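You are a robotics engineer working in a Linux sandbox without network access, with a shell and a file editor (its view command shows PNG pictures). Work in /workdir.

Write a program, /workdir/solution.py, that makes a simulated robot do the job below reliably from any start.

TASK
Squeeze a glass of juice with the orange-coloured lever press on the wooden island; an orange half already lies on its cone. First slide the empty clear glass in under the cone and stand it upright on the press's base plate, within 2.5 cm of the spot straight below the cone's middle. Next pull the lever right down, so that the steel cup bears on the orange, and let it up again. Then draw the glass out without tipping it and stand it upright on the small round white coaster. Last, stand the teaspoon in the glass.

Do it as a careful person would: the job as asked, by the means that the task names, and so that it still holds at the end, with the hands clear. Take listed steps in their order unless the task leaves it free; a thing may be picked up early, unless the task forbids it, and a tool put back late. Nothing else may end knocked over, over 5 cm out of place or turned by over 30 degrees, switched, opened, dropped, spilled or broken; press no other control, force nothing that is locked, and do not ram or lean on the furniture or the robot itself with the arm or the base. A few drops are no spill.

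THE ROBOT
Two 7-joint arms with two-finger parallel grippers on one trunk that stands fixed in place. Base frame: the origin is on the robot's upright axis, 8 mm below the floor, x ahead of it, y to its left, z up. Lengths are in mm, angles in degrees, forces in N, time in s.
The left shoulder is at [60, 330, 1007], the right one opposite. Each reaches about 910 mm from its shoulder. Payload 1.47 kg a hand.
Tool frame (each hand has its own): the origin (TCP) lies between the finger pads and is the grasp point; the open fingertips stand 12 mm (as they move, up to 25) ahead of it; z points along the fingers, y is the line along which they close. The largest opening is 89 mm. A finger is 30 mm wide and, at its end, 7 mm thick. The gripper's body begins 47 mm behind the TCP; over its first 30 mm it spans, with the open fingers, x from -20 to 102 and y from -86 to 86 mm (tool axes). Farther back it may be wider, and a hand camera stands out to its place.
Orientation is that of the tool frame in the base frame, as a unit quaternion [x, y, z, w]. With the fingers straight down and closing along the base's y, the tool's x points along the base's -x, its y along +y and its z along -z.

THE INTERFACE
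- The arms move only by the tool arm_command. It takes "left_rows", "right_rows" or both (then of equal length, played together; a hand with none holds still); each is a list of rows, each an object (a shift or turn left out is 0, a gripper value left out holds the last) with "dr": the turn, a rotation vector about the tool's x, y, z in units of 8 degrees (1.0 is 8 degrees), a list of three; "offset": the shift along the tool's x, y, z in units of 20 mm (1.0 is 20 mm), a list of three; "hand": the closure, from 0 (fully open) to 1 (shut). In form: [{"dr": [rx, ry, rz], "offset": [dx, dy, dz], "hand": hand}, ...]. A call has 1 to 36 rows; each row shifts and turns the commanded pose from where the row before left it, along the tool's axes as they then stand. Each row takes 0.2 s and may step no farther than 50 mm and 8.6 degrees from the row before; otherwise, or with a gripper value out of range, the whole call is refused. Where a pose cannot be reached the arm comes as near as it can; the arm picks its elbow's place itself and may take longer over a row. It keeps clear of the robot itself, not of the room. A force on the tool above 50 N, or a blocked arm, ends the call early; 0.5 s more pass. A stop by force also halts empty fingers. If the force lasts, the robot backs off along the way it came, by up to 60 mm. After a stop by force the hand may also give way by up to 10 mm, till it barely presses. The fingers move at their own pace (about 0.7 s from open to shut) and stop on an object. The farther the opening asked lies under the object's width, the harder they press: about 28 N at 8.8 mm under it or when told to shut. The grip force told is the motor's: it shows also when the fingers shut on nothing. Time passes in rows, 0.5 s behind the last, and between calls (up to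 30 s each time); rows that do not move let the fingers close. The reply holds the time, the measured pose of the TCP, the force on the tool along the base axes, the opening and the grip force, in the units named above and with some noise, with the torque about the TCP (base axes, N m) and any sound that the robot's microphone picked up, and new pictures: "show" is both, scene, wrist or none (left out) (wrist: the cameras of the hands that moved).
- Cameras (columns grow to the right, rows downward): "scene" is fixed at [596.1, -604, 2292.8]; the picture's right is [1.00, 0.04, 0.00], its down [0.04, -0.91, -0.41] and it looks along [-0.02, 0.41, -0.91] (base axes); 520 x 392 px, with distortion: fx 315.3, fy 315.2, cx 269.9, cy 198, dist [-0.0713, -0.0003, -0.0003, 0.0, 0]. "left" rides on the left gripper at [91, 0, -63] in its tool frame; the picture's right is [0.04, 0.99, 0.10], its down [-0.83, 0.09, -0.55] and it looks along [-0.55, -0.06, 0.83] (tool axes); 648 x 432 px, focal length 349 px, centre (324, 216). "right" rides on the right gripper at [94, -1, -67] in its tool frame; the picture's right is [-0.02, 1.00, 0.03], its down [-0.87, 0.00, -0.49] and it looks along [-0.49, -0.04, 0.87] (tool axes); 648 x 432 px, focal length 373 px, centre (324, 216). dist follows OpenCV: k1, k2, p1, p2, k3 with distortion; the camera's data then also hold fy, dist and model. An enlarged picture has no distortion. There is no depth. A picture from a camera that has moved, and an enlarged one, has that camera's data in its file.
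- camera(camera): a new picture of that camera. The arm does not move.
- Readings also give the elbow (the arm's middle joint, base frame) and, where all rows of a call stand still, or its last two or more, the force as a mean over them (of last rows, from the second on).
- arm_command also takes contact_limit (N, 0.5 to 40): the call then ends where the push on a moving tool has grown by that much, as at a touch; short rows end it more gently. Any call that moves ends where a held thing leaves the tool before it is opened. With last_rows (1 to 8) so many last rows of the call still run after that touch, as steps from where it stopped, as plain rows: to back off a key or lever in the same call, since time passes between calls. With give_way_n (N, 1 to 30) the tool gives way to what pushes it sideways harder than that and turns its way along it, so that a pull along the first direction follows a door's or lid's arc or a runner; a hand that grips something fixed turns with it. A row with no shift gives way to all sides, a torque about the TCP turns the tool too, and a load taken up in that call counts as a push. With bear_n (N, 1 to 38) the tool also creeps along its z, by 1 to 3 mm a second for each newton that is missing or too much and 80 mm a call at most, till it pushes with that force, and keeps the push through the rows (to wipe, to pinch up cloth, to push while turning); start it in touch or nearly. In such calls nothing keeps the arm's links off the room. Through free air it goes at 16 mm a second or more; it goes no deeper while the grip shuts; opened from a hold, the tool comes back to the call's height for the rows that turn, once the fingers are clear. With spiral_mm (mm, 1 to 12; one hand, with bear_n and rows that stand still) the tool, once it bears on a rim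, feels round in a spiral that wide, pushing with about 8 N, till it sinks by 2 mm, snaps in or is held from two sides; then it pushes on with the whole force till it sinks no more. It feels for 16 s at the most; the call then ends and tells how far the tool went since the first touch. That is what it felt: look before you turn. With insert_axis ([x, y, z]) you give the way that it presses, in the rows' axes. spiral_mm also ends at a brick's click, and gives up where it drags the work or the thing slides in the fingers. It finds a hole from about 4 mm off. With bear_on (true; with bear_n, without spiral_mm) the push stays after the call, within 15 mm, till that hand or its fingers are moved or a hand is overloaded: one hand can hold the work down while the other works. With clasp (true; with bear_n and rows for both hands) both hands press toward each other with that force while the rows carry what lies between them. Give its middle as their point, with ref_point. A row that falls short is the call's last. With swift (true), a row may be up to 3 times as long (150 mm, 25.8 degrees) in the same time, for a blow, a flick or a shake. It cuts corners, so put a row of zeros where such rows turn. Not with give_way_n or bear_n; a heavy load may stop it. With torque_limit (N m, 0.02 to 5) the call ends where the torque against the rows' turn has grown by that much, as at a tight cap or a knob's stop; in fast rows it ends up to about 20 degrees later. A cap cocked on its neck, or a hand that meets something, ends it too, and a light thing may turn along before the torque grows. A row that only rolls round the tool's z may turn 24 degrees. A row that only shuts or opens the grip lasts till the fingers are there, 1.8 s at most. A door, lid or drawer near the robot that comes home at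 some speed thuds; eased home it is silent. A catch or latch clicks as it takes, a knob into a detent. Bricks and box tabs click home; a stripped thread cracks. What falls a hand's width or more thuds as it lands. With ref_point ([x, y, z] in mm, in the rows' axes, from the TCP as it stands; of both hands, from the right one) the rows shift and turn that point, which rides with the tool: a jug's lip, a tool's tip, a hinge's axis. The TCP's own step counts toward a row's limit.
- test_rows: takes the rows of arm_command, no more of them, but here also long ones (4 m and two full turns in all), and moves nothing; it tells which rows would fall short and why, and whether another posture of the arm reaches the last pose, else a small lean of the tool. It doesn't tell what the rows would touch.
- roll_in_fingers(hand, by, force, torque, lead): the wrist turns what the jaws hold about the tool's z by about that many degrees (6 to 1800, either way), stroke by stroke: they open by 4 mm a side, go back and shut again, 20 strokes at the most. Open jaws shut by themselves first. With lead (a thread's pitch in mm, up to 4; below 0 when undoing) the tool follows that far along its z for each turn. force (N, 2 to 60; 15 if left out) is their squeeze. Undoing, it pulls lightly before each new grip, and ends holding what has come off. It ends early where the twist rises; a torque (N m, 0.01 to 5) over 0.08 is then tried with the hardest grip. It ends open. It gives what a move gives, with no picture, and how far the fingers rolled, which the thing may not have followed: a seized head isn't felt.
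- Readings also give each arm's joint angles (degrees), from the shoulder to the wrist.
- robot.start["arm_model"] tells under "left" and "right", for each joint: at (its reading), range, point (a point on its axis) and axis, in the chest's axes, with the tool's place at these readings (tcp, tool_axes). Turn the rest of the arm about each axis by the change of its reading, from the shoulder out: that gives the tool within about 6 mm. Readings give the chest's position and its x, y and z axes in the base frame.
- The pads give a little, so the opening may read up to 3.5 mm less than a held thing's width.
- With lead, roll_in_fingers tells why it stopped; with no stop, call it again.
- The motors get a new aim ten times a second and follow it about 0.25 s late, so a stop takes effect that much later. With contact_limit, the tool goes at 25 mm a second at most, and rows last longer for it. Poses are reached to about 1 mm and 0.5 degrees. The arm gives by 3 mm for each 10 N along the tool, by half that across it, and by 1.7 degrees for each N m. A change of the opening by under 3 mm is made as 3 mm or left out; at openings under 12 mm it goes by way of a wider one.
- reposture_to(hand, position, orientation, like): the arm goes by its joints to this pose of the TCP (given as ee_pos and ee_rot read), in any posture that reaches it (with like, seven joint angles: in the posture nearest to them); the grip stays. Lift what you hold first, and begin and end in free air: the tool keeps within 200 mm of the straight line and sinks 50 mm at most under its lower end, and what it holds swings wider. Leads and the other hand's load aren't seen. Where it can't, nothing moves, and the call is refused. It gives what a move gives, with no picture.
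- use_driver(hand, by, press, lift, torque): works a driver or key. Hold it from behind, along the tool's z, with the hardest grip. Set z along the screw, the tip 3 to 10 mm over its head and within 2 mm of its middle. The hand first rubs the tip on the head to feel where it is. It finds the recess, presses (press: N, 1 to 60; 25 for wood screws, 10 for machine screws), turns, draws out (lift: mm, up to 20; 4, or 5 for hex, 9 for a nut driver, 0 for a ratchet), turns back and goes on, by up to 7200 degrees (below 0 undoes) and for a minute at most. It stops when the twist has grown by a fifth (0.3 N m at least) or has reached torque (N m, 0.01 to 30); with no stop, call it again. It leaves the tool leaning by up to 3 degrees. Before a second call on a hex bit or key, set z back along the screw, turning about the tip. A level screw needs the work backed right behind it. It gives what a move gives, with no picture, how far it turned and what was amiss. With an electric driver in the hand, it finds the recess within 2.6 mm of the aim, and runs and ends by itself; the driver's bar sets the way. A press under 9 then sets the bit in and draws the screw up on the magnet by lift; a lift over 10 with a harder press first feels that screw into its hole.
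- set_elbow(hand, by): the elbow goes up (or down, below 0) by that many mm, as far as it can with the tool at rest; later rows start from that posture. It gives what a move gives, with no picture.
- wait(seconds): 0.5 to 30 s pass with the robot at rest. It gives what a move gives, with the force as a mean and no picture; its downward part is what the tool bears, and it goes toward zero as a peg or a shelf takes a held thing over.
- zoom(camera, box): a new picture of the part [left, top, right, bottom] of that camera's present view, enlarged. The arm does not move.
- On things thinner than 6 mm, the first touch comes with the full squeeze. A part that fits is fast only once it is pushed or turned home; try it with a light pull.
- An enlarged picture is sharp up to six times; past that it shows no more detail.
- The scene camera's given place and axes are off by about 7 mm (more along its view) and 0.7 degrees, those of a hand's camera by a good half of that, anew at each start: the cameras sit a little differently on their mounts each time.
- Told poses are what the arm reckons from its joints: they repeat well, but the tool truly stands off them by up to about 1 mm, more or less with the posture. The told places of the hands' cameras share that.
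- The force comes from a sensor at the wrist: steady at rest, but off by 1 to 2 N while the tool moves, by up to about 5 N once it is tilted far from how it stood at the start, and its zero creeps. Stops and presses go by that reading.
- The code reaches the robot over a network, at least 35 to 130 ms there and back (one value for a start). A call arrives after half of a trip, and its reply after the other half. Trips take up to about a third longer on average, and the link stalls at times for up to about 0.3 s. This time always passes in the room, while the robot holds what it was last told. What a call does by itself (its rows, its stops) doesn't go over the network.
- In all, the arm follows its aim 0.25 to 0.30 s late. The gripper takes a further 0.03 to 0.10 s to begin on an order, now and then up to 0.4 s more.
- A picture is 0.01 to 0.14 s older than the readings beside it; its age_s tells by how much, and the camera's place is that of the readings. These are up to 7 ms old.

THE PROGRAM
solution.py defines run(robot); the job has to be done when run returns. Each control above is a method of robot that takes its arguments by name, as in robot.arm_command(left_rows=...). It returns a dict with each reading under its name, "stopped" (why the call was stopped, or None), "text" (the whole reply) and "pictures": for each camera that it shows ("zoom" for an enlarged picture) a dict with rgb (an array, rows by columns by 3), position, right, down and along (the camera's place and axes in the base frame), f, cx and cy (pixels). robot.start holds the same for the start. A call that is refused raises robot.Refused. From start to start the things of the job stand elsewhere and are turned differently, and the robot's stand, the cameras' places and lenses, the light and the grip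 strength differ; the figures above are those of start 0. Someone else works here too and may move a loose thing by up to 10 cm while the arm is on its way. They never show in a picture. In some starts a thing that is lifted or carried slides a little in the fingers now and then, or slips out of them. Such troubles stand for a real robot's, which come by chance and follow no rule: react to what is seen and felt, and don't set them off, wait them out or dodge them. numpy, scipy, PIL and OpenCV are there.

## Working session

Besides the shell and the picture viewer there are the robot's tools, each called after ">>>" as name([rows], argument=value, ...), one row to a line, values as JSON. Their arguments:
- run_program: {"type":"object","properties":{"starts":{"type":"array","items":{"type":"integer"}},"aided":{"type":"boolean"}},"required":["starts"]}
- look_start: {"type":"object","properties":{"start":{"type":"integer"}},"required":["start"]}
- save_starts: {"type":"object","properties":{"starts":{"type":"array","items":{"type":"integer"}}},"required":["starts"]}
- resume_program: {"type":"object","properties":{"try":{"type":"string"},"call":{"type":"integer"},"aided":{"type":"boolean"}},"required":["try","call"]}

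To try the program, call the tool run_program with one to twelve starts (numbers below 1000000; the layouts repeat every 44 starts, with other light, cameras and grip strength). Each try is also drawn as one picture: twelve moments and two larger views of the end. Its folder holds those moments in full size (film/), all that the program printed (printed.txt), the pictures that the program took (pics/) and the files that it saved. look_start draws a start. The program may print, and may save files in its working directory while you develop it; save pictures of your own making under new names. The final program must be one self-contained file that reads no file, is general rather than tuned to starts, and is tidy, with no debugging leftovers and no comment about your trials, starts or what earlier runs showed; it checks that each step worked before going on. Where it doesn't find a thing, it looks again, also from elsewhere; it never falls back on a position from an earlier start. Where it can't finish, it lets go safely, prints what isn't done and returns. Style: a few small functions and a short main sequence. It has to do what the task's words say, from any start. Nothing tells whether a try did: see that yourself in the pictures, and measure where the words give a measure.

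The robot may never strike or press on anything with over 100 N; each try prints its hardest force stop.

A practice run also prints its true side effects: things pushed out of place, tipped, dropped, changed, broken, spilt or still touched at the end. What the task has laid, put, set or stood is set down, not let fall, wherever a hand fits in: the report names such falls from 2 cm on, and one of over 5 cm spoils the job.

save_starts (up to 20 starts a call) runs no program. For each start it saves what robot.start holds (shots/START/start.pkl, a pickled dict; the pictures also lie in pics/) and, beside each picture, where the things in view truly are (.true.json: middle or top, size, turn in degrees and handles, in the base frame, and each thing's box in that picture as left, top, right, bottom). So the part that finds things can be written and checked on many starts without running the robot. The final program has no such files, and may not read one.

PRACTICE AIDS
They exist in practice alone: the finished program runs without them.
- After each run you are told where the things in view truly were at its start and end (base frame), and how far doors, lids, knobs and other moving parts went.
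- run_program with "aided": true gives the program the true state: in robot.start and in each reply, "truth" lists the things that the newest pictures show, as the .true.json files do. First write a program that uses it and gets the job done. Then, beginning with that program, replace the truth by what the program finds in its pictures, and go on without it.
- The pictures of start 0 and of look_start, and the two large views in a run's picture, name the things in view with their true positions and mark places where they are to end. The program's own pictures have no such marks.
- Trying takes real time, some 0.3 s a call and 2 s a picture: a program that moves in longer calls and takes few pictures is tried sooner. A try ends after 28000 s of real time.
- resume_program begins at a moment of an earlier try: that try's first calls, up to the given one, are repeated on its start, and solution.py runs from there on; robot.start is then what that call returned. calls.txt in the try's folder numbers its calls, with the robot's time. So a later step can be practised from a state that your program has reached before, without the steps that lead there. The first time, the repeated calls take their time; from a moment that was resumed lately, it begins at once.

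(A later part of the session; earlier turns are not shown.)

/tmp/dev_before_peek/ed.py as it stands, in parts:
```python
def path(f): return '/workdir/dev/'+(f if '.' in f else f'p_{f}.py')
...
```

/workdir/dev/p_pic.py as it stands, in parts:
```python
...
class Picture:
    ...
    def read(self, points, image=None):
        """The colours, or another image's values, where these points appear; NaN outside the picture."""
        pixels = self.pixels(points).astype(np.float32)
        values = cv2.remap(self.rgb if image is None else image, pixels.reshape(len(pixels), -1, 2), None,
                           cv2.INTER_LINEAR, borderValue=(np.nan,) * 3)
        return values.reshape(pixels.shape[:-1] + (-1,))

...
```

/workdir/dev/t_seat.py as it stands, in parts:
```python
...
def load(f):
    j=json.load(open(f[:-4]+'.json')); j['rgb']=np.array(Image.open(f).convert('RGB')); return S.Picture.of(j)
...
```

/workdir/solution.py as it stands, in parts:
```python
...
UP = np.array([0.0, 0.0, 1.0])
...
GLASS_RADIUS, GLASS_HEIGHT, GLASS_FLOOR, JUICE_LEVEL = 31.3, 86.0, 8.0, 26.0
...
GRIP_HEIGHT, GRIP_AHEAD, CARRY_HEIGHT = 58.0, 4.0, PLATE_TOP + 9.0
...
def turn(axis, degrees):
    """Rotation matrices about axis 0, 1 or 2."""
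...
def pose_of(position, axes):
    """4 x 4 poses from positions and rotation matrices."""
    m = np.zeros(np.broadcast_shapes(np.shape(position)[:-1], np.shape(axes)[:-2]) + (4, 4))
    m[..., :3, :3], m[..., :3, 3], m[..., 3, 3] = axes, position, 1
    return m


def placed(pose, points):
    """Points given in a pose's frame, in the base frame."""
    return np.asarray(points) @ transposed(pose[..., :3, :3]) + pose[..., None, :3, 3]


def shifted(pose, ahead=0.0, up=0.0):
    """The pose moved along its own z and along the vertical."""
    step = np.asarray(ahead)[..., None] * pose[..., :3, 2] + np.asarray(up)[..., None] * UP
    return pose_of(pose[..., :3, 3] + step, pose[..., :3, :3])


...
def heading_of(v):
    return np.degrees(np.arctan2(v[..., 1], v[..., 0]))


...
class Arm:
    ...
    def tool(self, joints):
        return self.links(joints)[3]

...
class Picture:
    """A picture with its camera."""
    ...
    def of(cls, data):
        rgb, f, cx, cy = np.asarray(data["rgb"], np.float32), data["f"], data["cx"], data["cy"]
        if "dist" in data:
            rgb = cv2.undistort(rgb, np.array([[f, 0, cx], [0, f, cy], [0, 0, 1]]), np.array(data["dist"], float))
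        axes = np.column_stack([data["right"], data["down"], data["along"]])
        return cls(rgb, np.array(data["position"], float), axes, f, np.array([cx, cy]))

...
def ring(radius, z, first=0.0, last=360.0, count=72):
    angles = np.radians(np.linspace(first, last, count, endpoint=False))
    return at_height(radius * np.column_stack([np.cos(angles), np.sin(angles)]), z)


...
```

>>> run_program(starts=[76,78,79,82,84,86,87,49], aided=true)

```text
start 76: the program ran to its end; ended at 321 s after 244 calls; force stops 0; side effects: none; picture: runs/033_start76/film.png
truly, at the start (base frame, mm): juice glass middle [357.0, -512.0, 947.0], turned 58.0 degrees; citrus press cup stand top [733.0, -391.0, 920.0], turned 117.0 degrees; citrus press lever middle [825.0, -380.0, 1416.0], turned to -0.0 degrees (shut 0.0, open 85.0); coaster middle [509.0, -480.0, 905.0], turned 164.0 degrees; teaspoon middle [381.0, -747.0, 905.0], turned -126.0 degrees; juice glass top [357.0, -512.0, 911.0], turned 58.0 degrees; citrus press cup middle [739.0, -388.0, 1195.0], slid to 0.0 (shut 0.0, open 78.0); orange half middle [733.0, -391.0, 1092.0], turned 47.0 degrees
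truly, at the end (base frame, mm): juice glass middle [511.0, -481.0, 953.0], turned 24.0 degrees; citrus press cup stand top [733.0, -391.0, 920.0], turned 117.0 degrees; citrus press lever middle [825.0, -381.0, 1416.0], turned to -0.0 degrees (shut 0.0, open 85.0); coaster middle [509.0, -480.0, 905.0], turned 164.0 degrees; teaspoon middle [381.0, -747.0, 905.0], turned -126.0 degrees; juice glass top [511.0, -481.0, 917.0], turned 24.0 degrees
truly, parts that move: citrus press lever turns from 0 (shut) to 85 (open) degrees: -0 at the start, -0 to 85 on the way, -0 at the end; citrus press cup slides from 0 (shut) to 78 (open) mm: 0 at the start, 0 to 77 on the way, 0 at the end; spice drawer slides from 0 (shut) to 360 (open) mm: 36.7 at the start, 36.7 to 36.7 on the way, 36.7 at the end; kitchen scale tare button slides from 0 (shut) to 2 (open) mm: -0 at the start, -0 to -0 on the way, -0 at the end; utensil drawer slides from 0 (shut) to 360 (open) mm: 0 at the start, 0 to 0 on the way, 0 at the end
Trouble: nowhere
Not done: standing the spoon in the glass

start 78: the program ran to its end; ended at 430 s after 287 calls; force stops 0; side effects: none; picture: runs/033_start78/film.png
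truly, at the start (base frame, mm): juice glass middle [381.0, -42.0, 949.0], turned 111.0 degrees; citrus press cup stand top [527.0, 255.0, 923.0], turned 157.0 degrees; citrus press lever middle [590.0, 322.0, 1419.0], turned to -0.0 degrees (shut 0.0, open 85.0); coaster middle [409.0, -267.0, 908.0], turned 62.0 degrees; teaspoon middle [560.0, -403.0, 908.0], turned -111.0 degrees; juice glass top [381.0, -42.0, 914.0], turned 111.0 degrees; citrus press cup middle [529.0, 260.0, 1198.0], slid to 0.0 (shut 0.0, open 78.0); orange half middle [527.0, 255.0, 1095.0], turned 87.0 degrees; citrus press middle [535.0, 273.0, 1093.0], turned -23.0 degrees
truly, at the end (base frame, mm): juice glass middle [410.0, -268.0, 955.0], turned -20.0 degrees; citrus press cup stand top [527.0, 255.0, 923.0], turned 157.0 degrees; citrus press lever middle [590.0, 322.0, 1419.0], turned to -0.0 degrees (shut 0.0, open 85.0); coaster middle [409.0, -267.0, 908.0], turned 62.0 degrees; teaspoon middle [560.0, -403.0, 908.0], turned -111.0 degrees; juice glass top [410.0, -268.0, 920.0], turned -20.0 degrees
truly, parts that move: citrus press lever turns from 0 (shut) to 85 (open) degrees: -0 at the start, -0 to 85 on the way, -0 at the end; citrus press cup slides from 0 (shut) to 78 (open) mm: 0 at the start, 0 to 77 on the way, 0 at the end; cutlery drawer slides from 0 (shut) to 360 (open) mm: 0 at the start, 0 to 0 on the way, 0 at the end; utensil drawer slides from 0 (shut) to 360 (open) mm: 0 at the start, 0 to 0 on the way, 0 at the end; kitchen scale tare button slides from 0 (shut) to 2 (open) mm: -0 at the start, -0 to -0 on the way, -0 at the end; spice drawer slides from 0 (shut) to 360 (open) mm: 51.8 at the start, 51.8 to 51.8 on the way, 51.8 at the end
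Trouble: nowhere
Not done: standing the spoon in the glass

start 79: the program ran to its end; ended at 362 s after 259 calls; force stops 0; side effects: none; picture: runs/033_start79/film.png
truly, at the start (base frame, mm): juice glass middle [556.0, 112.0, 935.0], turned 30.0 degrees; citrus press cup stand top [437.0, 405.0, 910.0], turned -174.0 degrees; citrus press lever middle [459.0, 495.0, 1406.0], turned to -0.0 degrees (shut 0.0, open 85.0); coaster middle [591.0, 239.0, 895.0], turned -144.0 degrees; teaspoon middle [814.0, -210.0, 895.0], turned -120.0 degrees; juice glass top [556.0, 112.0, 901.0], turned 30.0 degrees; citrus press cup middle [436.0, 411.0, 1185.0], slid to 0.0 (shut 0.0, open 78.0); orange half middle [437.0, 405.0, 1082.0], turned 116.0 degrees; citrus press middle [435.0, 425.0, 1080.0], turned 6.0 degrees
truly, at the end (base frame, mm): juice glass middle [591.0, 242.0, 940.0], turned 25.0 degrees; citrus press cup stand top [437.0, 405.0, 910.0], turned -174.0 degrees; citrus press lever middle [459.0, 495.0, 1406.0], turned to -0.0 degrees (shut 0.0, open 85.0); coaster middle [591.0, 239.0, 895.0], turned -144.0 degrees; teaspoon middle [814.0, -210.0, 895.0], turned -120.0 degrees; juice glass top [591.0, 242.0, 906.0], turned 25.0 degrees
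truly, parts that move: citrus press lever turns from 0 (shut) to 85 (open) degrees: -0 at the start, -0 to 85 on the way, -0 at the end; citrus press cup slides from 0 (shut) to 78 (open) mm: 0 at the start, 0 to 77 on the way, 0 at the end; cutlery drawer slides from 0 (shut) to 360 (open) mm: 0 at the start, 0 to 0 on the way, 0 at the end; spice drawer slides from 0 (shut) to 360 (open) mm: 0 at the start, 0 to 0 on the way, 0 at the end; utensil drawer slides from 0 (shut) to 360 (open) mm: 0 at the start, 0 to 0 on the way, 0 at the end
Trouble: nowhere
Not done: standing the spoon in the glass

start 82: the program ran to its end; ended at 288 s after 218 calls; force stops 0; side effects: none; picture: runs/033_start82/film.png
truly, at the start (base frame, mm): juice glass middle [816.0, 57.0, 941.0], turned 32.0 degrees; citrus press cup stand top [736.0, 270.0, 915.0], turned 149.0 degrees; citrus press lever middle [808.0, 328.0, 1410.0], turned to -0.0 degrees (shut 0.0, open 85.0); coaster middle [640.0, -10.0, 900.0], turned 133.0 degrees; teaspoon middle [721.0, -299.0, 900.0], turned -146.0 degrees; juice glass top [816.0, 57.0, 906.0], turned 32.0 degrees; citrus press cup middle [739.0, 275.0, 1190.0], slid to 0.0 (shut 0.0, open 78.0); orange half middle [736.0, 270.0, 1087.0], turned 79.0 degrees
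truly, at the end (base frame, mm): juice glass middle [636.0, -10.0, 947.0], turned 47.0 degrees; citrus press cup stand top [736.0, 270.0, 915.0], turned 149.0 degrees; citrus press lever middle [808.0, 328.0, 1410.0], turned to -0.0 degrees (shut 0.0, open 85.0); coaster middle [640.0, -10.0, 900.0], turned 133.0 degrees; teaspoon middle [721.0, -299.0, 900.0], turned -146.0 degrees; juice glass top [636.0, -10.0, 911.0], turned 47.0 degrees
truly, parts that move: citrus press lever turns from 0 (shut) to 85 (open) degrees: -0 at the start, -0 to -0 on the way, -0 at the end; citrus press cup slides from 0 (shut) to 78 (open) mm: 0 at the start, 0 to 0 on the way, 0 at the end; cutlery drawer slides from 0 (shut) to 360 (open) mm: 0 at the start, 0 to 0 on the way, 0 at the end; spice drawer slides from 0 (shut) to 360 (open) mm: 0 at the start, 0 to 0 on the way, 0 at the end; utensil drawer slides from 0 (shut) to 360 (open) mm: 47.9 at the start, 47.9 to 47.9 on the way, 47.9 at the end
Trouble: the glass didn't get through
Trouble: nowhere
Not done: standing the spoon in the glass

start 84: the program ran to its end; ended at 336 s after 267 calls; force stops 0; side effects: none; picture: runs/033_start84/film.png
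truly, at the start (base frame, mm): juice glass middle [582.0, -578.0, 945.0], turned 140.0 degrees; citrus press cup stand top [685.0, -401.0, 921.0], turned 130.0 degrees; citrus press lever middle [772.0, -369.0, 1416.0], turned to -0.0 degrees (shut 0.0, open 85.0); coaster middle [386.0, -806.0, 906.0], turned 10.0 degrees; teaspoon middle [257.0, -730.0, 906.0], turned 36.0 degrees; juice glass top [582.0, -578.0, 911.0], turned 140.0 degrees; citrus press cup middle [690.0, -397.0, 1196.0], slid to 0.0 (shut 0.0, open 78.0); orange half middle [685.0, -401.0, 1093.0], turned 60.0 degrees
truly, at the end (base frame, mm): juice glass middle [384.0, -805.0, 951.0], turned 115.0 degrees; citrus press cup stand top [685.0, -401.0, 921.0], turned 130.0 degrees; citrus press lever middle [772.0, -369.0, 1416.0], turned to -0.0 degrees (shut 0.0, open 85.0); coaster middle [386.0, -806.0, 906.0], turned 10.0 degrees; teaspoon middle [257.0, -730.0, 906.0], turned 36.0 degrees; juice glass top [384.0, -805.0, 917.0], turned 115.0 degrees
truly, parts that move: citrus press lever turns from 0 (shut) to 85 (open) degrees: -0 at the start, -0 to 84.3 on the way, -0 at the end; citrus press cup slides from 0 (shut) to 78 (open) mm: 0 at the start, 0 to 76.4 on the way, 0 at the end; spice drawer slides from 0 (shut) to 360 (open) mm: 33 at the start, 33 to 33 on the way, 33 at the end; kitchen scale tare button slides from 0 (shut) to 2 (open) mm: -0 at the start, -0 to -0 on the way, -0 at the end; utensil drawer slides from 0 (shut) to 360 (open) mm: 0 at the start, 0 to 0 on the way, 0 at the end
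Trouble: nowhere
Not done: standing the spoon in the glass

start 86: the program ran to its end; ended at 338 s after 256 calls; force stops 0; side effects: none; picture: runs/033_start86/film.png
truly, at the start (base frame, mm): juice glass middle [397.0, -505.0, 943.0], turned -67.0 degrees; citrus press cup stand top [681.0, -311.0, 918.0], turned 106.0 degrees; citrus press lever middle [773.0, -317.0, 1413.0], turned to -0.0 degrees (shut 0.0, open 85.0); coaster middle [464.0, -738.0, 903.0], turned -5.0 degrees; teaspoon middle [209.0, -698.0, 903.0], turned -41.0 degrees; citrus press cup middle [687.0, -310.0, 1193.0], slid to 0.0 (shut 0.0, open 78.0); orange half middle [681.0, -311.0, 1090.0], turned 36.0 degrees
truly, at the end (base frame, mm): juice glass middle [464.0, -739.0, 948.0], turned -77.0 degrees; citrus press cup stand top [681.0, -311.0, 918.0], turned 106.0 degrees; citrus press lever middle [773.0, -317.0, 1413.0], turned to -0.0 degrees (shut 0.0, open 85.0); coaster middle [464.0, -738.0, 903.0], turned -5.0 degrees; teaspoon middle [209.0, -698.0, 903.0], turned -41.0 degrees; juice glass top [464.0, -739.0, 914.0], turned -77.0 degrees
truly, parts that move: citrus press lever turns from 0 (shut) to 85 (open) degrees: -0 at the start, -0 to 85 on the way, -0 at the end; citrus press cup slides from 0 (shut) to 78 (open) mm: 0 at the start, 0 to 77 on the way, 0 at the end; spice drawer slides from 0 (shut) to 360 (open) mm: 34.8 at the start, 34.8 to 34.8 on the way, 34.8 at the end; kitchen scale tare button slides from 0 (shut) to 2 (open) mm: -0 at the start, -0 to -0 on the way, -0 at the end; utensil drawer slides from 0 (shut) to 360 (open) mm: 39.5 at the start, 39.5 to 39.5 on the way, 39.5 at the end
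Trouble: nowhere
Not done: standing the spoon in the glass

start 87: the program ran to its end; ended at 282 s after 232 calls; force stops 0; side effects: none; picture: runs/033_start87/film.png
truly, at the start (base frame, mm): juice glass middle [645.0, 198.0, 938.0], turned -22.0 degrees; citrus press cup stand top [549.0, 419.0, 912.0], turned 150.0 degrees; citrus press lever middle [620.0, 478.0, 1408.0], turned to -0.0 degrees (shut 0.0, open 85.0); coaster middle [533.0, -172.0, 897.0], turned -103.0 degrees; teaspoon middle [513.0, -62.0, 897.0], turned 175.0 degrees; juice glass top [645.0, 198.0, 903.0], turned -22.0 degrees; citrus press cup middle [552.0, 425.0, 1187.0], slid to 0.0 (shut 0.0, open 78.0); orange half middle [549.0, 419.0, 1084.0], turned 80.0 degrees; citrus press middle [559.0, 437.0, 1081.0], turned -30.0 degrees
truly, at the end (base frame, mm): juice glass middle [539.0, -171.0, 943.0], turned -78.0 degrees; citrus press lever middle [620.0, 478.0, 1408.0], turned to -0.0 degrees (shut 0.0, open 85.0); coaster middle [533.0, -172.0, 897.0], turned -103.0 degrees; teaspoon middle [513.0, -62.0, 897.0], turned 175.0 degrees; juice glass top [539.0, -171.0, 908.0], turned -78.0 degrees
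truly, parts that move: citrus press lever turns from 0 (shut) to 85 (open) degrees: -0 at the start, -0 to -0 on the way, -0 at the end; citrus press cup slides from 0 (shut) to 78 (open) mm: 0 at the start, 0 to 0 on the way, 0 at the end; cutlery drawer slides from 0 (shut) to 360 (open) mm: 0 at the start, 0 to 0 on the way, 0 at the end; utensil drawer slides from 0 (shut) to 360 (open) mm: 39.2 at the start, 39.2 to 39.2 on the way, 39.2 at the end; kitchen scale tare button slides from 0 (shut) to 2 (open) mm: -0 at the start, -0 to -0 on the way, -0 at the end; wrap drawer slides from 0 (shut) to 360 (open) mm: 0 at the start, 0 to 0 on the way, 0 at the end; spice drawer slides from 0 (shut) to 360 (open) mm: 0 at the start, 0 to 0 on the way, 0 at the end
Trouble: the glass didn't get through
Trouble: nowhere
Not done: standing the spoon in the glass

start 49: the program ran to its end; ended at 356 s after 282 calls; force stops 0; side effects: none; picture: runs/033_start49/film.png
truly, at the start (base frame, mm): juice glass middle [373.0, -460.0, 942.0], turned -131.0 degrees; citrus press cup stand top [650.0, -248.0, 918.0], turned 108.0 degrees; citrus press lever middle [743.0, -252.0, 1414.0], turned to -0.0 degrees (shut 0.0, open 85.0); coaster middle [306.0, -579.0, 903.0], turned -129.0 degrees; teaspoon middle [383.0, -719.0, 903.0], turned -4.0 degrees; juice glass top [373.0, -460.0, 909.0], turned -131.0 degrees; citrus press cup middle [656.0, -246.0, 1193.0], slid to 0.0 (shut 0.0, open 78.0); orange half middle [650.0, -248.0, 1090.0], turned 38.0 degrees; rice beaker middle [544.0, -559.0, 951.0], turned 67.0 degrees; citrus press middle [669.0, -242.0, 1088.0], turned -72.0 degrees
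truly, at the end (base frame, mm): juice glass middle [305.0, -587.0, 948.0], turned -132.0 degrees; citrus press cup stand top [650.0, -248.0, 918.0], turned 108.0 degrees; citrus press lever middle [743.0, -252.0, 1414.0], turned to -0.0 degrees (shut 0.0, open 85.0); coaster middle [306.0, -579.0, 903.0], turned -129.0 degrees; teaspoon middle [383.0, -719.0, 903.0], turned -4.0 degrees; juice glass top [305.0, -587.0, 915.0], turned -132.0 degrees
truly, parts that move: citrus press lever turns from 0 (shut) to 85 (open) degrees: -0 at the start, -0 to 85 on the way, -0 at the end; citrus press cup slides from 0 (shut) to 78 (open) mm: 0 at the start, 0 to 77 on the way, 0 at the end; utensil drawer slides from 0 (shut) to 360 (open) mm: 66.3 at the start, 66.3 to 66.3 on the way, 66.3 at the end; kitchen scale tare button slides from 0 (shut) to 2 (open) mm: -0 at the start, -0 to -0 on the way, -0 at the end; dial turns from 0 (shut) to 355 (open) degrees: 0 at the start, 0 to 0 on the way, 0 at the end; mixer whisk turns from 0 (shut) to 180 (open) degrees: -0 at the start, -0 to -0 on the way, -0 at the end; wrap drawer slides from 0 (shut) to 360 (open) mm: 0 at the start, 0 to 0 on the way, 0 at the end; spice drawer slides from 0 (shut) to 360 (open) mm: 0 at the start, 0 to 0 on the way, 0 at the end
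Trouble: nowhere
Not done: standing the spoon in the glass
```

```bash
cd /workdir && cp bak/solution_final_029.py solution.py; for s in 82 87; do echo == $s; awk '/HIGH/{n++} n==1' runs/033_start$s/log.txt | grep -v ">" | head -32 | cut -c1-110; done; grep -h HIGH runs/033_*/log.txt | tr '\n' ' '; grep -c "bit True" runs/033_*/log.txt
cat > dev/seatdata.py <<'E'
import sys, glob, pickle, numpy as np
sys.path.insert(0,'/workdir')
from dataclasses import replace
def data(S):
    out=[]
    for f in sorted(glob.glob('/workdir/runs/*/seat.pkl')):
        for i,d in enumerate(pickle.load(open(f,'rb'))):
            p=S.Picture.of(d['pic']); d['p']=replace(p,eye=p.eye+d['err']); d['id']=f.split('/')[-2][-2:]+'.%d'%i
            t=d['truth'] and d['truth'][0]
            d['slide']=d['tool'][2,3]-58-t['centre'][2]+t['size'][2]/2 if t else np.nan
            d['tilt']=t['tilt'] if t else np.nan
            out.append(d)
    return out
E
python3 - <<'E'
import sys; sys.path[:0]=['/workdir','/workdir/dev']
import solution as S, seatdata, numpy as np
from PIL import Image, ImageDraw
D=seatdata.data(S); print(len(D))
sel=[d for d in D if d['cone']>45][::7][:36]
W=Image.new('RGB',(6*216,6*144))
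for k,d in enumerate(sel):
    im=Image.fromarray(np.uint8(d['pic']['rgb'])).resize((216,144),Image.LANCZOS); ImageDraw.Draw(im).text((2,2),f"{d['id']} s{d['slide']:.0f} t{d['tilt']} c{d['cone']:.0f}",fill='blue'); W.paste(im,(216*(k%6),144*(k//6)))
W.save('/workdir/pics/m_seat.png')
E
```

```text
== 82
HIGH 18.0
   grip 66.0 27.5 [ 3. -3.  3.]
   bit False [ 2.7 -2.9  1.5] 1 plate 110
   out [811.5  56.9 985.6] w 66.0 F [ 2.7 -2.9  1.5] lift 3.0
   bit False [ 3.  -3.1  1.4] 1 plate 83
   bit False [ 2.7 -3.2  1.5] 1 plate 57
   bit False [ 3.1 -2.6  1.6] 0 plate 31
   bit True [ 3.2 -4.7  2.3] 1 plate 27
   bit True [ 3.3 -5.2  2.2] 2 plate 26
   bit True [ 3.1 -3.5  1.9] 3 plate 24
   bit True [ 2.7 -4.   2.4] 3 plate 25
   down True 19.3 [ 2.9 -2.7  3.2]
TRUE [{'name': 'juice glass', 'centre': [779.0, 98.0, 941.0], 'size': [67.0, 65.0, 88.0], 'yaw': 33.0, 'tilt':
      see glass hand [779.3  99.6 898.1] off [-0.1 -1.9] h 0.0 size 1.012 score 0.72
TROUBLE the glass didn't get through
park left 1.5 [-21. -10.  -2.  -2.   8.  11. -16.]
      see press scene [749.8 289.2 898.1] off [-0.4 -0.6] h -30.5 size 1.017 score 0.47
      see glass scene [783.1  97.4 898.1] off [ 3.8 -2.2] h 0.0 size 1.008 score 0.69
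      see coaster scene [643.6 -11.2 898.1] off [ 0. -0.] h 0.0 size 1.026 score 0.83
      see spoon scene [ 725.  -302.3  898.1] off [-0.2 -0.2] h 33.6 size 1.035 score 0.71
STEP put_glass_under_cone 150.3
plan glass_motion left 3.6 400 [0.41, 0.56, 0.06, 0.57, 0.84, -0.26]
      see glass hand [779.1  99.5 898.1] off [-4.1  2.1] h 0.0 size 1.013 score 0.64
   near [703.8  61.8 965.6] w 88.8 F [ 2.8 -2.4  3.2]
      see glass hand [778.8  98.7 898.1] off [-0.3 -0.7] h 0.0 size 1.016 score 0.55
   close [732.2  76.4 958. ] w 88.8 F [ 2.6 -2.8  3. ]
      see glass hand [778.7  98.1 898.1] off [-0.1 -0.6] h 0.0 size 1.016 score 0.59
   take [775.4  96.6 955.8] w 88.8 F [ 3.  -2.3  2.9]
== 87
HIGH 6.0
   grip 63.2 27.8 [ 0.7 -0.1  0.5]
   bit False [ 0.5 -0.3 -1.1] 0 plate 123
   out [641.6 197.4 981. ] w 63.2 F [ 0.5 -0.3 -1.1] lift 0
   bit False [ 0.8 -0.3 -1. ] 0 plate 95
   bit True [ 1.1 -0.4  1.2] 3 plate 68
   bit True [-0.4  1.1  3.8] 3 plate 61
   bit True [-1.1  0.4  3.8] 3 plate 60
   bit True [0.2 0.8 4.8] 3 plate 59
   down True 29.5 [1.2 0.3 2.1]
TRUE [{'name': 'juice glass', 'centre': [602.0, 246.0, 938.0], 'size': [66.0, 64.0, 87.0], 'yaw': -11.0, 'tilt
      see glass hand [601.4 245.5 894.5] off [ 4.4 -2.2] h 0.0 size 1.010 score 0.51
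TROUBLE the glass didn't get through
park left 1.4 [-41. -19. -11.  -6.  13.  25. -35.]
      see press scene [561.7 433.9 894.5] off [-0.3 -0.6] h -30.3 size 1.016 score 0.34
      see glass scene [616.5 253.3 894.5] off [15.1  7.8] h 0.0 size 1.015 score 0.66
      see coaster scene [ 545.5 -163.4  894.5] off [-0.1 -0.1] h 0.0 size 1.013 score 0.83
      see spoon scene [525.1 -54.3 894.5] off [-0.2  0.1] h -6.1 size 1.018 score 0.67
STEP put_glass_under_cone 131.5
plan glass_motion left 3.3 400 [0.54, 0.66, 0.47, -0.1, 0.75, 0.98]
      see glass hand [603.4 247.9 894.5] off [-13.1  -5.4] h 0.0 size 0.997 score 0.56
   near [549.5 180.9 961.8] w 88.7 F [ 0.3 -0.1  0.9]
      see glass hand [603.1 247.3 894.5] off [-0.3 -0.6] h 0.0 size 1.005 score 0.54
   close [569.8 204.5 955.1] w 88.7 F [ 0.1 -0.3  0.6]
      see glass hand [602.2 246.4 894.5] off [-0.9 -0.9] h 0.0 size 1.020 score 0.53
   take [599.3 241.6 952.9] w 88.7 F [ 0.4 -0.2  0.7]
HIGH 0.0 HIGH 14.0 HIGH 0.0 HIGH 18.0 HIGH 0.0 HIGH 14.0 HIGH 6.0 HIGH 26.0 HIGH 18.0 HIGH 11.0 HIGH 0.0 HIGH 0.0 HIGH 18.0 HIGH 6.0 HIGH 26.0 HIGH 6.0 HIGH 26.0 HIGH 0.0 runs/033_start49/log.txt:0
runs/033_start76/log.txt:0
runs/033_start78/log.txt:0
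runs/033_start79/log.txt:0
runs/033_start82/log.txt:4
runs/033_start84/log.txt:0
runs/033_start86/log.txt:0
runs/033_start87/log.txt:4
282
```

View /workdir/pics/m_seat.png

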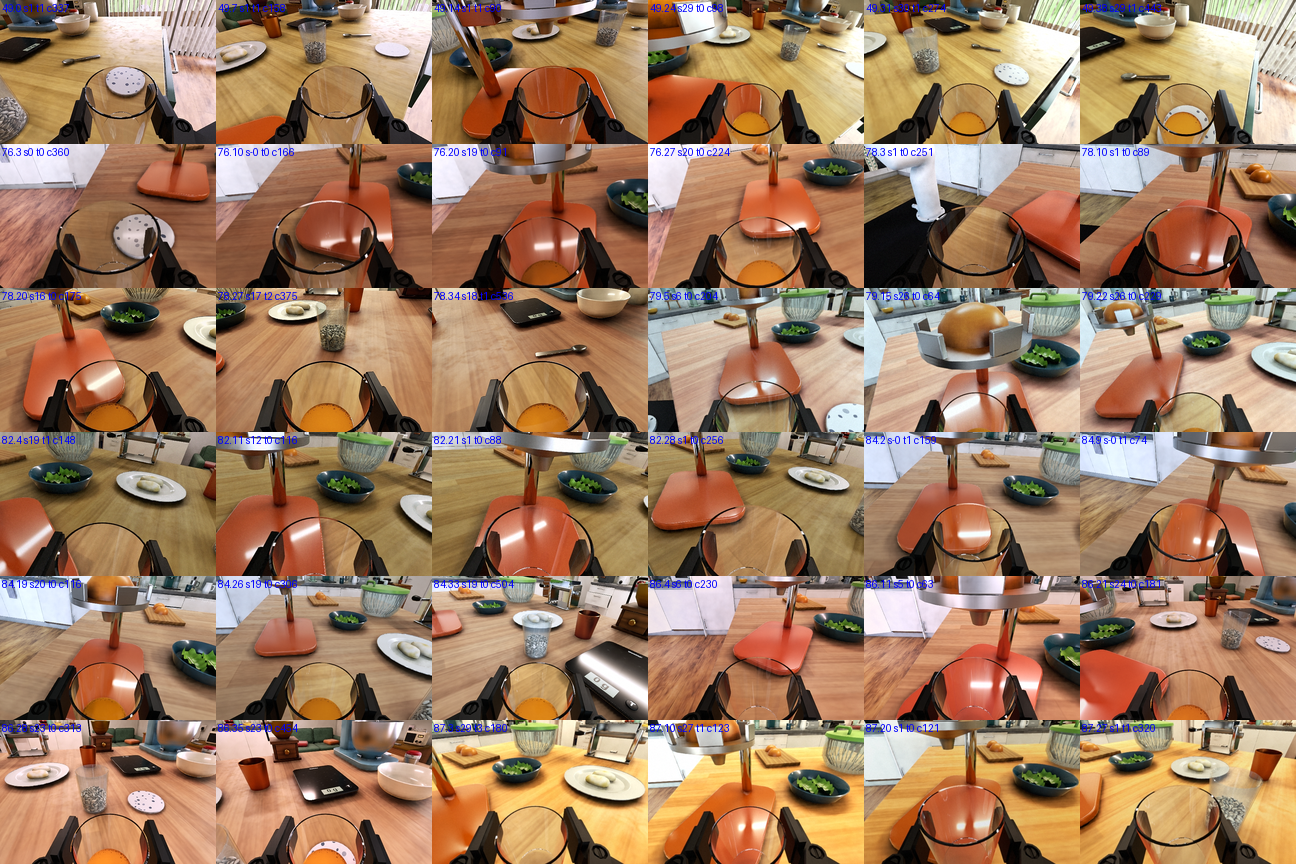

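```bash
cd /workdir && python3 - <<'E'
import re,glob,numpy as np
ds=[];w=[]
for f in sorted(glob.glob('runs/033_*/log.txt')):
    prev=None;g=None
    for l in open(f):
        if l.startswith('   grip'): prev=None; g=float(l.split('[')[1].strip(']\n').split()[2])
        m=re.match(r'   bit (\w+) \[(.*)\]',l)
        if m:
            z=float(m[2].split()[2])
            if prev is None: w.append(round(g-z,1))
            elif m[1]=='False': ds.append(round(z-prev,1))
            prev=z
print(dict(zip(*[x.tolist() for x in np.unique(ds,return_counts=True)])), w)
ws=[];d2=[]
for f in sorted(glob.glob('runs/02[4-8]_*/log.txt')):
    L=open(f).read()
    for m in re.finditer(r'grip [56]\d\.\d \S+ \[(.*)\]\n   lifted .* F \[(.*)\]\n   out .* F \[(.*)\]',L):
        a,b,c=[float(x.split()[2]) for x in m.groups()]; ws.append(round(a-b,1)); d2.append(round(c-b,1))
print(dict(zip(*[x.tolist() for x in np.unique(ws,return_counts=True)]))); print(dict(zip(*[x.tolist() for x in np.unique(d2,return_counts=True)])))
E
grep -B12 -A3 "down True 35.5" runs/024_start49/log.txt | cut -c1-130
```

```text
{-1.8: 1, -0.9: 1, -0.8: 1, -0.6: 1, -0.5: 7, -0.4: 9, -0.3: 16, -0.2: 32, -0.1: 40, 0.0: 38, 0.1: 36, 0.2: 29, 0.3: 22, 0.4: 10, 0.5: 5, 0.6: 2, 0.7: 4, 0.8: 1, 1.4: 1} [1.5, 0.1, 2.2, 2.5, 1.5, 2.1, 1.1, 2.0, 1.5, 2.0, 1.5, 2.2, 2.4, 1.6, 1.9, 1.6, 1.9, 2.1]
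{-2.2: 1, 1.2: 2, 1.3: 1, 1.4: 2, 1.5: 9, 1.6: 7, 1.7: 13, 1.8: 3, 1.9: 9, 2.0: 5, 2.1: 6, 2.2: 4, 2.3: 5, 2.4: 6, 2.5: 4, 2.7: 1, 4.1: 2, 4.2: 2, 4.6: 1}
{-0.5: 2, -0.4: 2, -0.3: 4, -0.2: 5, -0.1: 22, 0.0: 14, 0.1: 19, 0.2: 7, 0.3: 2, 0.4: 2, 0.5: 2, 0.6: 1, 1.7: 1}
      see glass hand [ 374.5 -457.9  901.3] off [-0.1  1.1] h 0.0 size 0.988 score 0.62
   take [ 375.3 -456.8  965.1] w 88.8 F [-0.2 -0.3 -0.7]
   grip 61.7 27.6 [-0.4  0.1 -0.4]
   lifted [ 375.6 -456.8  994.1] w 61.7 F [-0.5  1.1  1.8]
   out [ 375.6 -456.8  994.1] w 61.7 F [-0.6  1.3  2. ] lift 0.0
      > 124.0 ['stopped in row 4 (left hand): the force on the tool changed by as much as was asked; ']
      > 128.6 ['stopped in row 16 (left hand): the force on the tool changed by as much as was asked; ']
   via [ 497.3 -308.   997.1] w 61.1 F [-0.2  0.  -2. ] lift 12.0
      see press scene [ 665.9 -244.6  901.3] off [0. 0.] h -72.4 size 0.975 score 0.78
      > 138.3 ['stopped in row 11 (left hand): the force on the tool changed by as much as was asked; ']
      > 140.5 ['stopped in row 4 (left hand): the force on the tool changed by as much as was asked; ']
      > 153.6 ['stopped in row 7 (left hand): the force on the tool changed by as much as was asked; ']
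   down True 35.5 [-0.1 -0.5 -0.4]
TRUE [{'name': 'juice glass', 'centre': [376.0, -460.0, 942.0], 'size': [63.0, 62.0, 84.0], 'yaw': -136.0, 'tilt': 0, 'foot_top_z'
      see glass hand [ 377.9 -460.7  901.3] off [ 0.7 -1.2] h 0.0 size 0.989 score 0.62
TROUBLE the glass didn't get through
```

```bash
cd /workdir && cat > dev/t_seat.py <<'E'
import sys,time; sys.path[:0]=['/workdir','/workdir/dev']
import solution as S, seatdata, numpy as np, cv2
from solution import *
def slide_of_glass(picture, tool, width):
    light = np.log(cv2.GaussianBlur(picture.rgb.max(axis=-1), (0, 0), 1) + 20)
    lines = np.minimum(cv2.morphologyEx(light, cv2.MORPH_BLACKHAT, np.ones((15, 15))), 0.5) / 0.5
    shifts = np.mgrid[-4:5, -2:3, -40:5].reshape(3, -1).T - GRIP_HEIGHT * UP
    held = pose_of(shifted(tool, GRIP_AHEAD)[:3, 3], turn(2, heading_of(tool[:3, 2])))
    rims = placed(held, ring(GLASS_RADIUS, GLASS_HEIGHT, -70, 72) * width / 2 / GLASS_RADIUS + shifts[:, None])
    scores = np.nan_to_num(picture.read(rims, cv2.GaussianBlur(lines, (0, 0), 1))).mean(axis=(1, 2))
    b=np.argmax(scores)
    return -shifts[b,2]-GRIP_HEIGHT, scores[b], scores[shifts[:,2]+GRIP_HEIGHT>-8].max(), shifts[b,:2]
D=seatdata.data(S); t=time.time(); R=[]
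for d in D:
    s,sc,n,xy=slide_of_glass(d['p'],d['tool'],d['width']); R.append((s-d['slide'],sc,d['cone']))
    if not abs(s-d['slide'])<3.5 or sc<0.6: print(d['id'],'cone %.0f true %.1f est %.0f score %.2f nominal %.2f'%(d['cone'],d['slide'],s,sc,n),xy)
R=np.array(R); ok=R[:,1]>0.5; print((time.time()-t)/len(D), np.nanpercentile(R[ok,0],[0,5,50,95,100]), np.percentile(R[ok,1],[0,5,50,95]))
E
OMP_NUM_THREADS=1 python3 dev/t_seat.py | tail -70
```

```text
84.20 cone 143 true 19.0 est 24 score 0.83 nominal 0.10 [2. 0.]
84.21 cone 171 true 19.5 est 23 score 0.78 nominal 0.03 [1. 0.]
84.22 cone 197 true 19.3 est 25 score 0.82 nominal 0.03 [4. 0.]
84.24 cone 251 true 19.3 est 25 score 0.82 nominal 0.03 [3. 0.]
84.25 cone 279 true 18.9 est 23 score 0.79 nominal 0.11 [1. 0.]
84.26 cone 306 true 18.7 est 24 score 0.83 nominal 0.26 [2. 0.]
84.27 cone 334 true 19.4 est 25 score 0.85 nominal 0.23 [4. 0.]
84.28 cone 363 true 19.5 est 24 score 0.85 nominal 0.05 [2. 0.]
84.30 cone 419 true 19.9 est 26 score 0.83 nominal 0.15 [4. 0.]
84.31 cone 447 true 19.6 est 26 score 0.84 nominal 0.19 [4. 0.]
84.32 cone 476 true 19.0 est 25 score 0.85 nominal 0.16 [4. 0.]
84.33 cone 504 true 19.1 est 24 score 0.77 nominal 0.18 [2. 0.]
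84.34 cone 503 true 19.2 est 24 score 0.78 nominal 0.18 [2. 0.]
84.35 cone 503 true 19.2 est 24 score 0.78 nominal 0.18 [2. 0.]
86.13 cone 10 true 5.1 est 31 score 0.05 nominal 0.03 [-4. -2.]
86.14 cone 30 true 23.3 est 28 score 0.38 nominal 0.05 [1. 0.]
86.15 cone 56 true 23.3 est 28 score 0.92 nominal 0.17 [1. 0.]
86.16 cone 82 true 23.9 est 29 score 0.87 nominal 0.05 [2. 0.]
86.18 cone 108 true 23.7 est 29 score 0.90 nominal 0.04 [2. 0.]
86.19 cone 130 true 23.4 est 28 score 0.94 nominal 0.04 [1. 0.]
86.20 cone 155 true 23.2 est 29 score 0.93 nominal 0.04 [2. 0.]
86.21 cone 181 true 23.8 est 29 score 0.93 nominal 0.04 [2. 0.]
86.22 cone 209 true 23.2 est 30 score 0.90 nominal 0.04 [3. 0.]
86.23 cone 237 true 23.6 est 28 score 0.92 nominal 0.14 [1. 0.]
86.25 cone 274 true 23.2 est 28 score 0.92 nominal 0.15 [1. 0.]
86.26 cone 285 true 23.1 est 29 score 0.94 nominal 0.27 [2. 0.]
86.27 cone 298 true 23.1 est 29 score 0.94 nominal 0.32 [2. 0.]
86.29 cone 330 true 23.5 est 27 score 0.93 nominal 0.25 [0. 0.]
86.30 cone 348 true 22.9 est 30 score 0.94 nominal 0.21 [3. 0.]
86.31 cone 367 true 23.7 est 29 score 0.93 nominal 0.14 [2. 0.]
86.32 cone 388 true 23.3 est 30 score 0.90 nominal 0.07 [4. 0.]
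86.33 cone 410 true 23.6 est 30 score 0.92 nominal 0.26 [3. 0.]
86.34 cone 431 true 24.0 est 31 score 0.91 nominal 0.32 [4. 0.]
86.35 cone 454 true 23.4 est 29 score 0.94 nominal 0.35 [2. 0.]
86.36 cone 478 true 23.0 est 28 score 0.91 nominal 0.27 [1. 0.]
86.37 cone 477 true 23.3 est 30 score 0.90 nominal 0.27 [3. 0.]
86.38 cone 477 true 23.3 est 30 score 0.90 nominal 0.27 [3. 0.]
87.0 cone 238 true 8.5 est 5 score 0.54 nominal 0.54 [-3. -2.]
87.1 cone 211 true 8.2 est 7 score 0.47 nominal 0.47 [-2.  0.]
87.7 cone 168 true 26.5 est 31 score 0.87 nominal 0.19 [3. 0.]
87.10 cone 123 true 27.4 est 33 score 0.88 nominal 0.10 [4. 0.]
87.11 cone 105 true 27.2 est 32 score 0.88 nominal 0.10 [4. 0.]
87.12 cone 91 true 27.4 est 31 score 0.87 nominal 0.04 [2. 0.]
87.13 cone 91 true 27.2 est 31 score 0.87 nominal 0.04 [2. 0.]
87.15 cone 38 true 27.4 est 32 score 0.88 nominal 0.26 [4. 0.]
87.16 cone 12 true 26.9 est 40 score 0.09 nominal 0.01 [-4. -2.]
87.17 cone 41 true 1.1 est 0 score 0.40 nominal 0.40 [0. 0.]
87.18 cone 67 true 0.8 est 1 score 0.39 nominal 0.39 [2. 0.]
87.19 cone 93 true 1.1 est 0 score 0.42 nominal 0.42 [-1.  0.]
87.20 cone 121 true 1.2 est 0 score 0.38 nominal 0.38 [-1.  0.]
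87.21 cone 150 true 1.3 est 1 score 0.38 nominal 0.38 [1. 0.]
87.22 cone 178 true 2.0 est 1 score 0.44 nominal 0.44 [1. 0.]
87.23 cone 207 true 1.7 est 0 score 0.43 nominal 0.43 [0. 0.]
87.24 cone 235 true 1.7 est 1 score 0.41 nominal 0.41 [1. 0.]
87.25 cone 263 true 1.7 est 0 score 0.42 nominal 0.42 [0. 0.]
87.26 cone 291 true 1.3 est 0 score 0.44 nominal 0.44 [0. 0.]
87.27 cone 320 true 1.0 est 1 score 0.41 nominal 0.41 [1. 0.]
87.28 cone 347 true 1.5 est -2 score 0.41 nominal 0.41 [-4. -1.]
87.29 cone 372 true 1.6 est 0 score 0.43 nominal 0.43 [-1.  0.]
87.30 cone 399 true 1.2 est -1 score 0.48 nominal 0.48 [-3. -1.]
87.31 cone 426 true 1.0 est 1 score 0.47 nominal 0.47 [2. 0.]
87.32 cone 452 true 1.0 est -1 score 0.48 nominal 0.48 [0. 0.]
87.33 cone 480 true 0.7 est 0 score 0.42 nominal 0.42 [1. 0.]
87.34 cone 506 true 0.7 est -1 score 0.45 nominal 0.45 [-1.  0.]
87.35 cone 533 true 0.9 est 0 score 0.41 nominal 0.41 [2. 0.]
87.36 cone 560 true 0.3 est 1 score 0.50 nominal 0.50 [-3. -2.]
87.37 cone 587 true 0.5 est 0 score 0.58 nominal 0.58 [-3. -2.]
87.38 cone 587 true 0.7 est 0 score 0.57 nominal 0.57 [-4. -2.]
87.39 cone 587 true 0.6 est 0 score 0.58 nominal 0.58 [-3. -2.]
0.028022709467732314 [-4.2  -2.9   2.5   6.05  7.1 ] [0.50177836 0.53672433 0.80185932 0.93679264]
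```

```bash
cd /workdir && cat > dev/t_seat.py <<'E'
import sys,time; sys.path[:0]=['/workdir','/workdir/dev']
import solution as S, seatdata, numpy as np, cv2
from solution import *
def margin(picture, tool, width, K, dr, arc):
    light = np.log(cv2.GaussianBlur(picture.rgb.max(axis=-1), (0, 0), 1) + 20)
    lines = np.minimum(2 * cv2.morphologyEx(light, cv2.MORPH_BLACKHAT, np.ones((K, K))), 1)
    shifts = np.mgrid[-6:7, -2:3, -40:7].reshape(3, -1).T
    held = pose_of(shifted(tool, GRIP_AHEAD, -GRIP_HEIGHT)[:3, 3], turn(2, heading_of(tool[:3, 2])))
    rims = placed(held, ring(width/2+dr, GLASS_HEIGHT* width / 2 / GLASS_RADIUS, -arc, arc+2)  + shifts[:, None])
    scores = np.nan_to_num(picture.read(rims, lines)).mean(axis=(1, 2))
    low=shifts[:,2]<-8
    return scores[low].max()-scores[~low].max(), scores.max(), -shifts[np.argmax(scores),2]
D=seatdata.data(S); sl=np.array([d['slide'] for d in D]); cone=np.array([d['cone'] for d in D])
for K,dr,arc in ((15,0,70),(25,0,70),(21,1,70),(21,1,55),(21,2,70),(21,0,45)):
    M=np.array([margin(d['p'],d['tool'],d['width'],K,dr,arc) for d in D]); m=M[:,0]
    a=sl<4; b=(sl>10)&(cone>45); c=(sl>=4)&(sl<=10)
    print(K,dr,arc,'held',a.sum(),np.percentile(m[a],[50,95,100]).round(2),'sc',np.percentile(M[a&(cone>45),1],[0,50]).round(2),'err',np.percentile((M[:,2]-sl)[a&(cone>45)],[0,50,100]).round(1),'slid',b.sum(),np.percentile(m[b],[0,5,50]).round(2),'mid',np.percentile(m[c],[0,100]).round(2), 'nan',np.percentile(m[np.isnan(sl)],[0,100]).round(2) if np.isnan(sl).any() else '')
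print([(D[i]['id'],round(sl[i]),M[i].round(2).tolist()) for i in np.flatnonzero(b&(m<0.2))])
E
OMP_NUM_THREADS=1 python3 dev/t_seat.py | tail -70
```

```text
15 0 70 held 105 [-0.37 -0.15  0.04] sc [0.39 0.5 ] err [-6.4 -1.9  2.2] slid 137 [0.37 0.43 0.78] mid [-0.08  0.11] nan 
25 0 70 held 105 [-0.3  -0.11  0.05] sc [0.42 0.54] err [-7.  -2.1 26.4] slid 137 [0.35 0.41 0.71] mid [-0.08  0.11] nan 
21 1 70 held 105 [-0.31 -0.12  0.05] sc [0.42 0.52] err [-7.  -0.2  4.2] slid 137 [0.41 0.52 0.72] mid [-0.04  0.2 ] nan 
21 1 55 held 105 [-0.28 -0.01  0.14] sc [0.32 0.46] err [-7.5 -2.7 38.4] slid 137 [0.32 0.44 0.72] mid [-0.03  0.1 ] nan 
21 2 70 held 105 [-0.3  -0.11  0.05] sc [0.43 0.53] err [-4.4  1.7  5.5] slid 137 [0.33 0.5  0.69] mid [-0.    0.25] nan 
21 0 45 held 105 [-0.21  0.05  0.32] sc [0.19 0.37] err [-7.5 -4.1 38.5] slid 137 [0.28 0.36 0.72] mid [-0.12  0.04] nan 
[]
```

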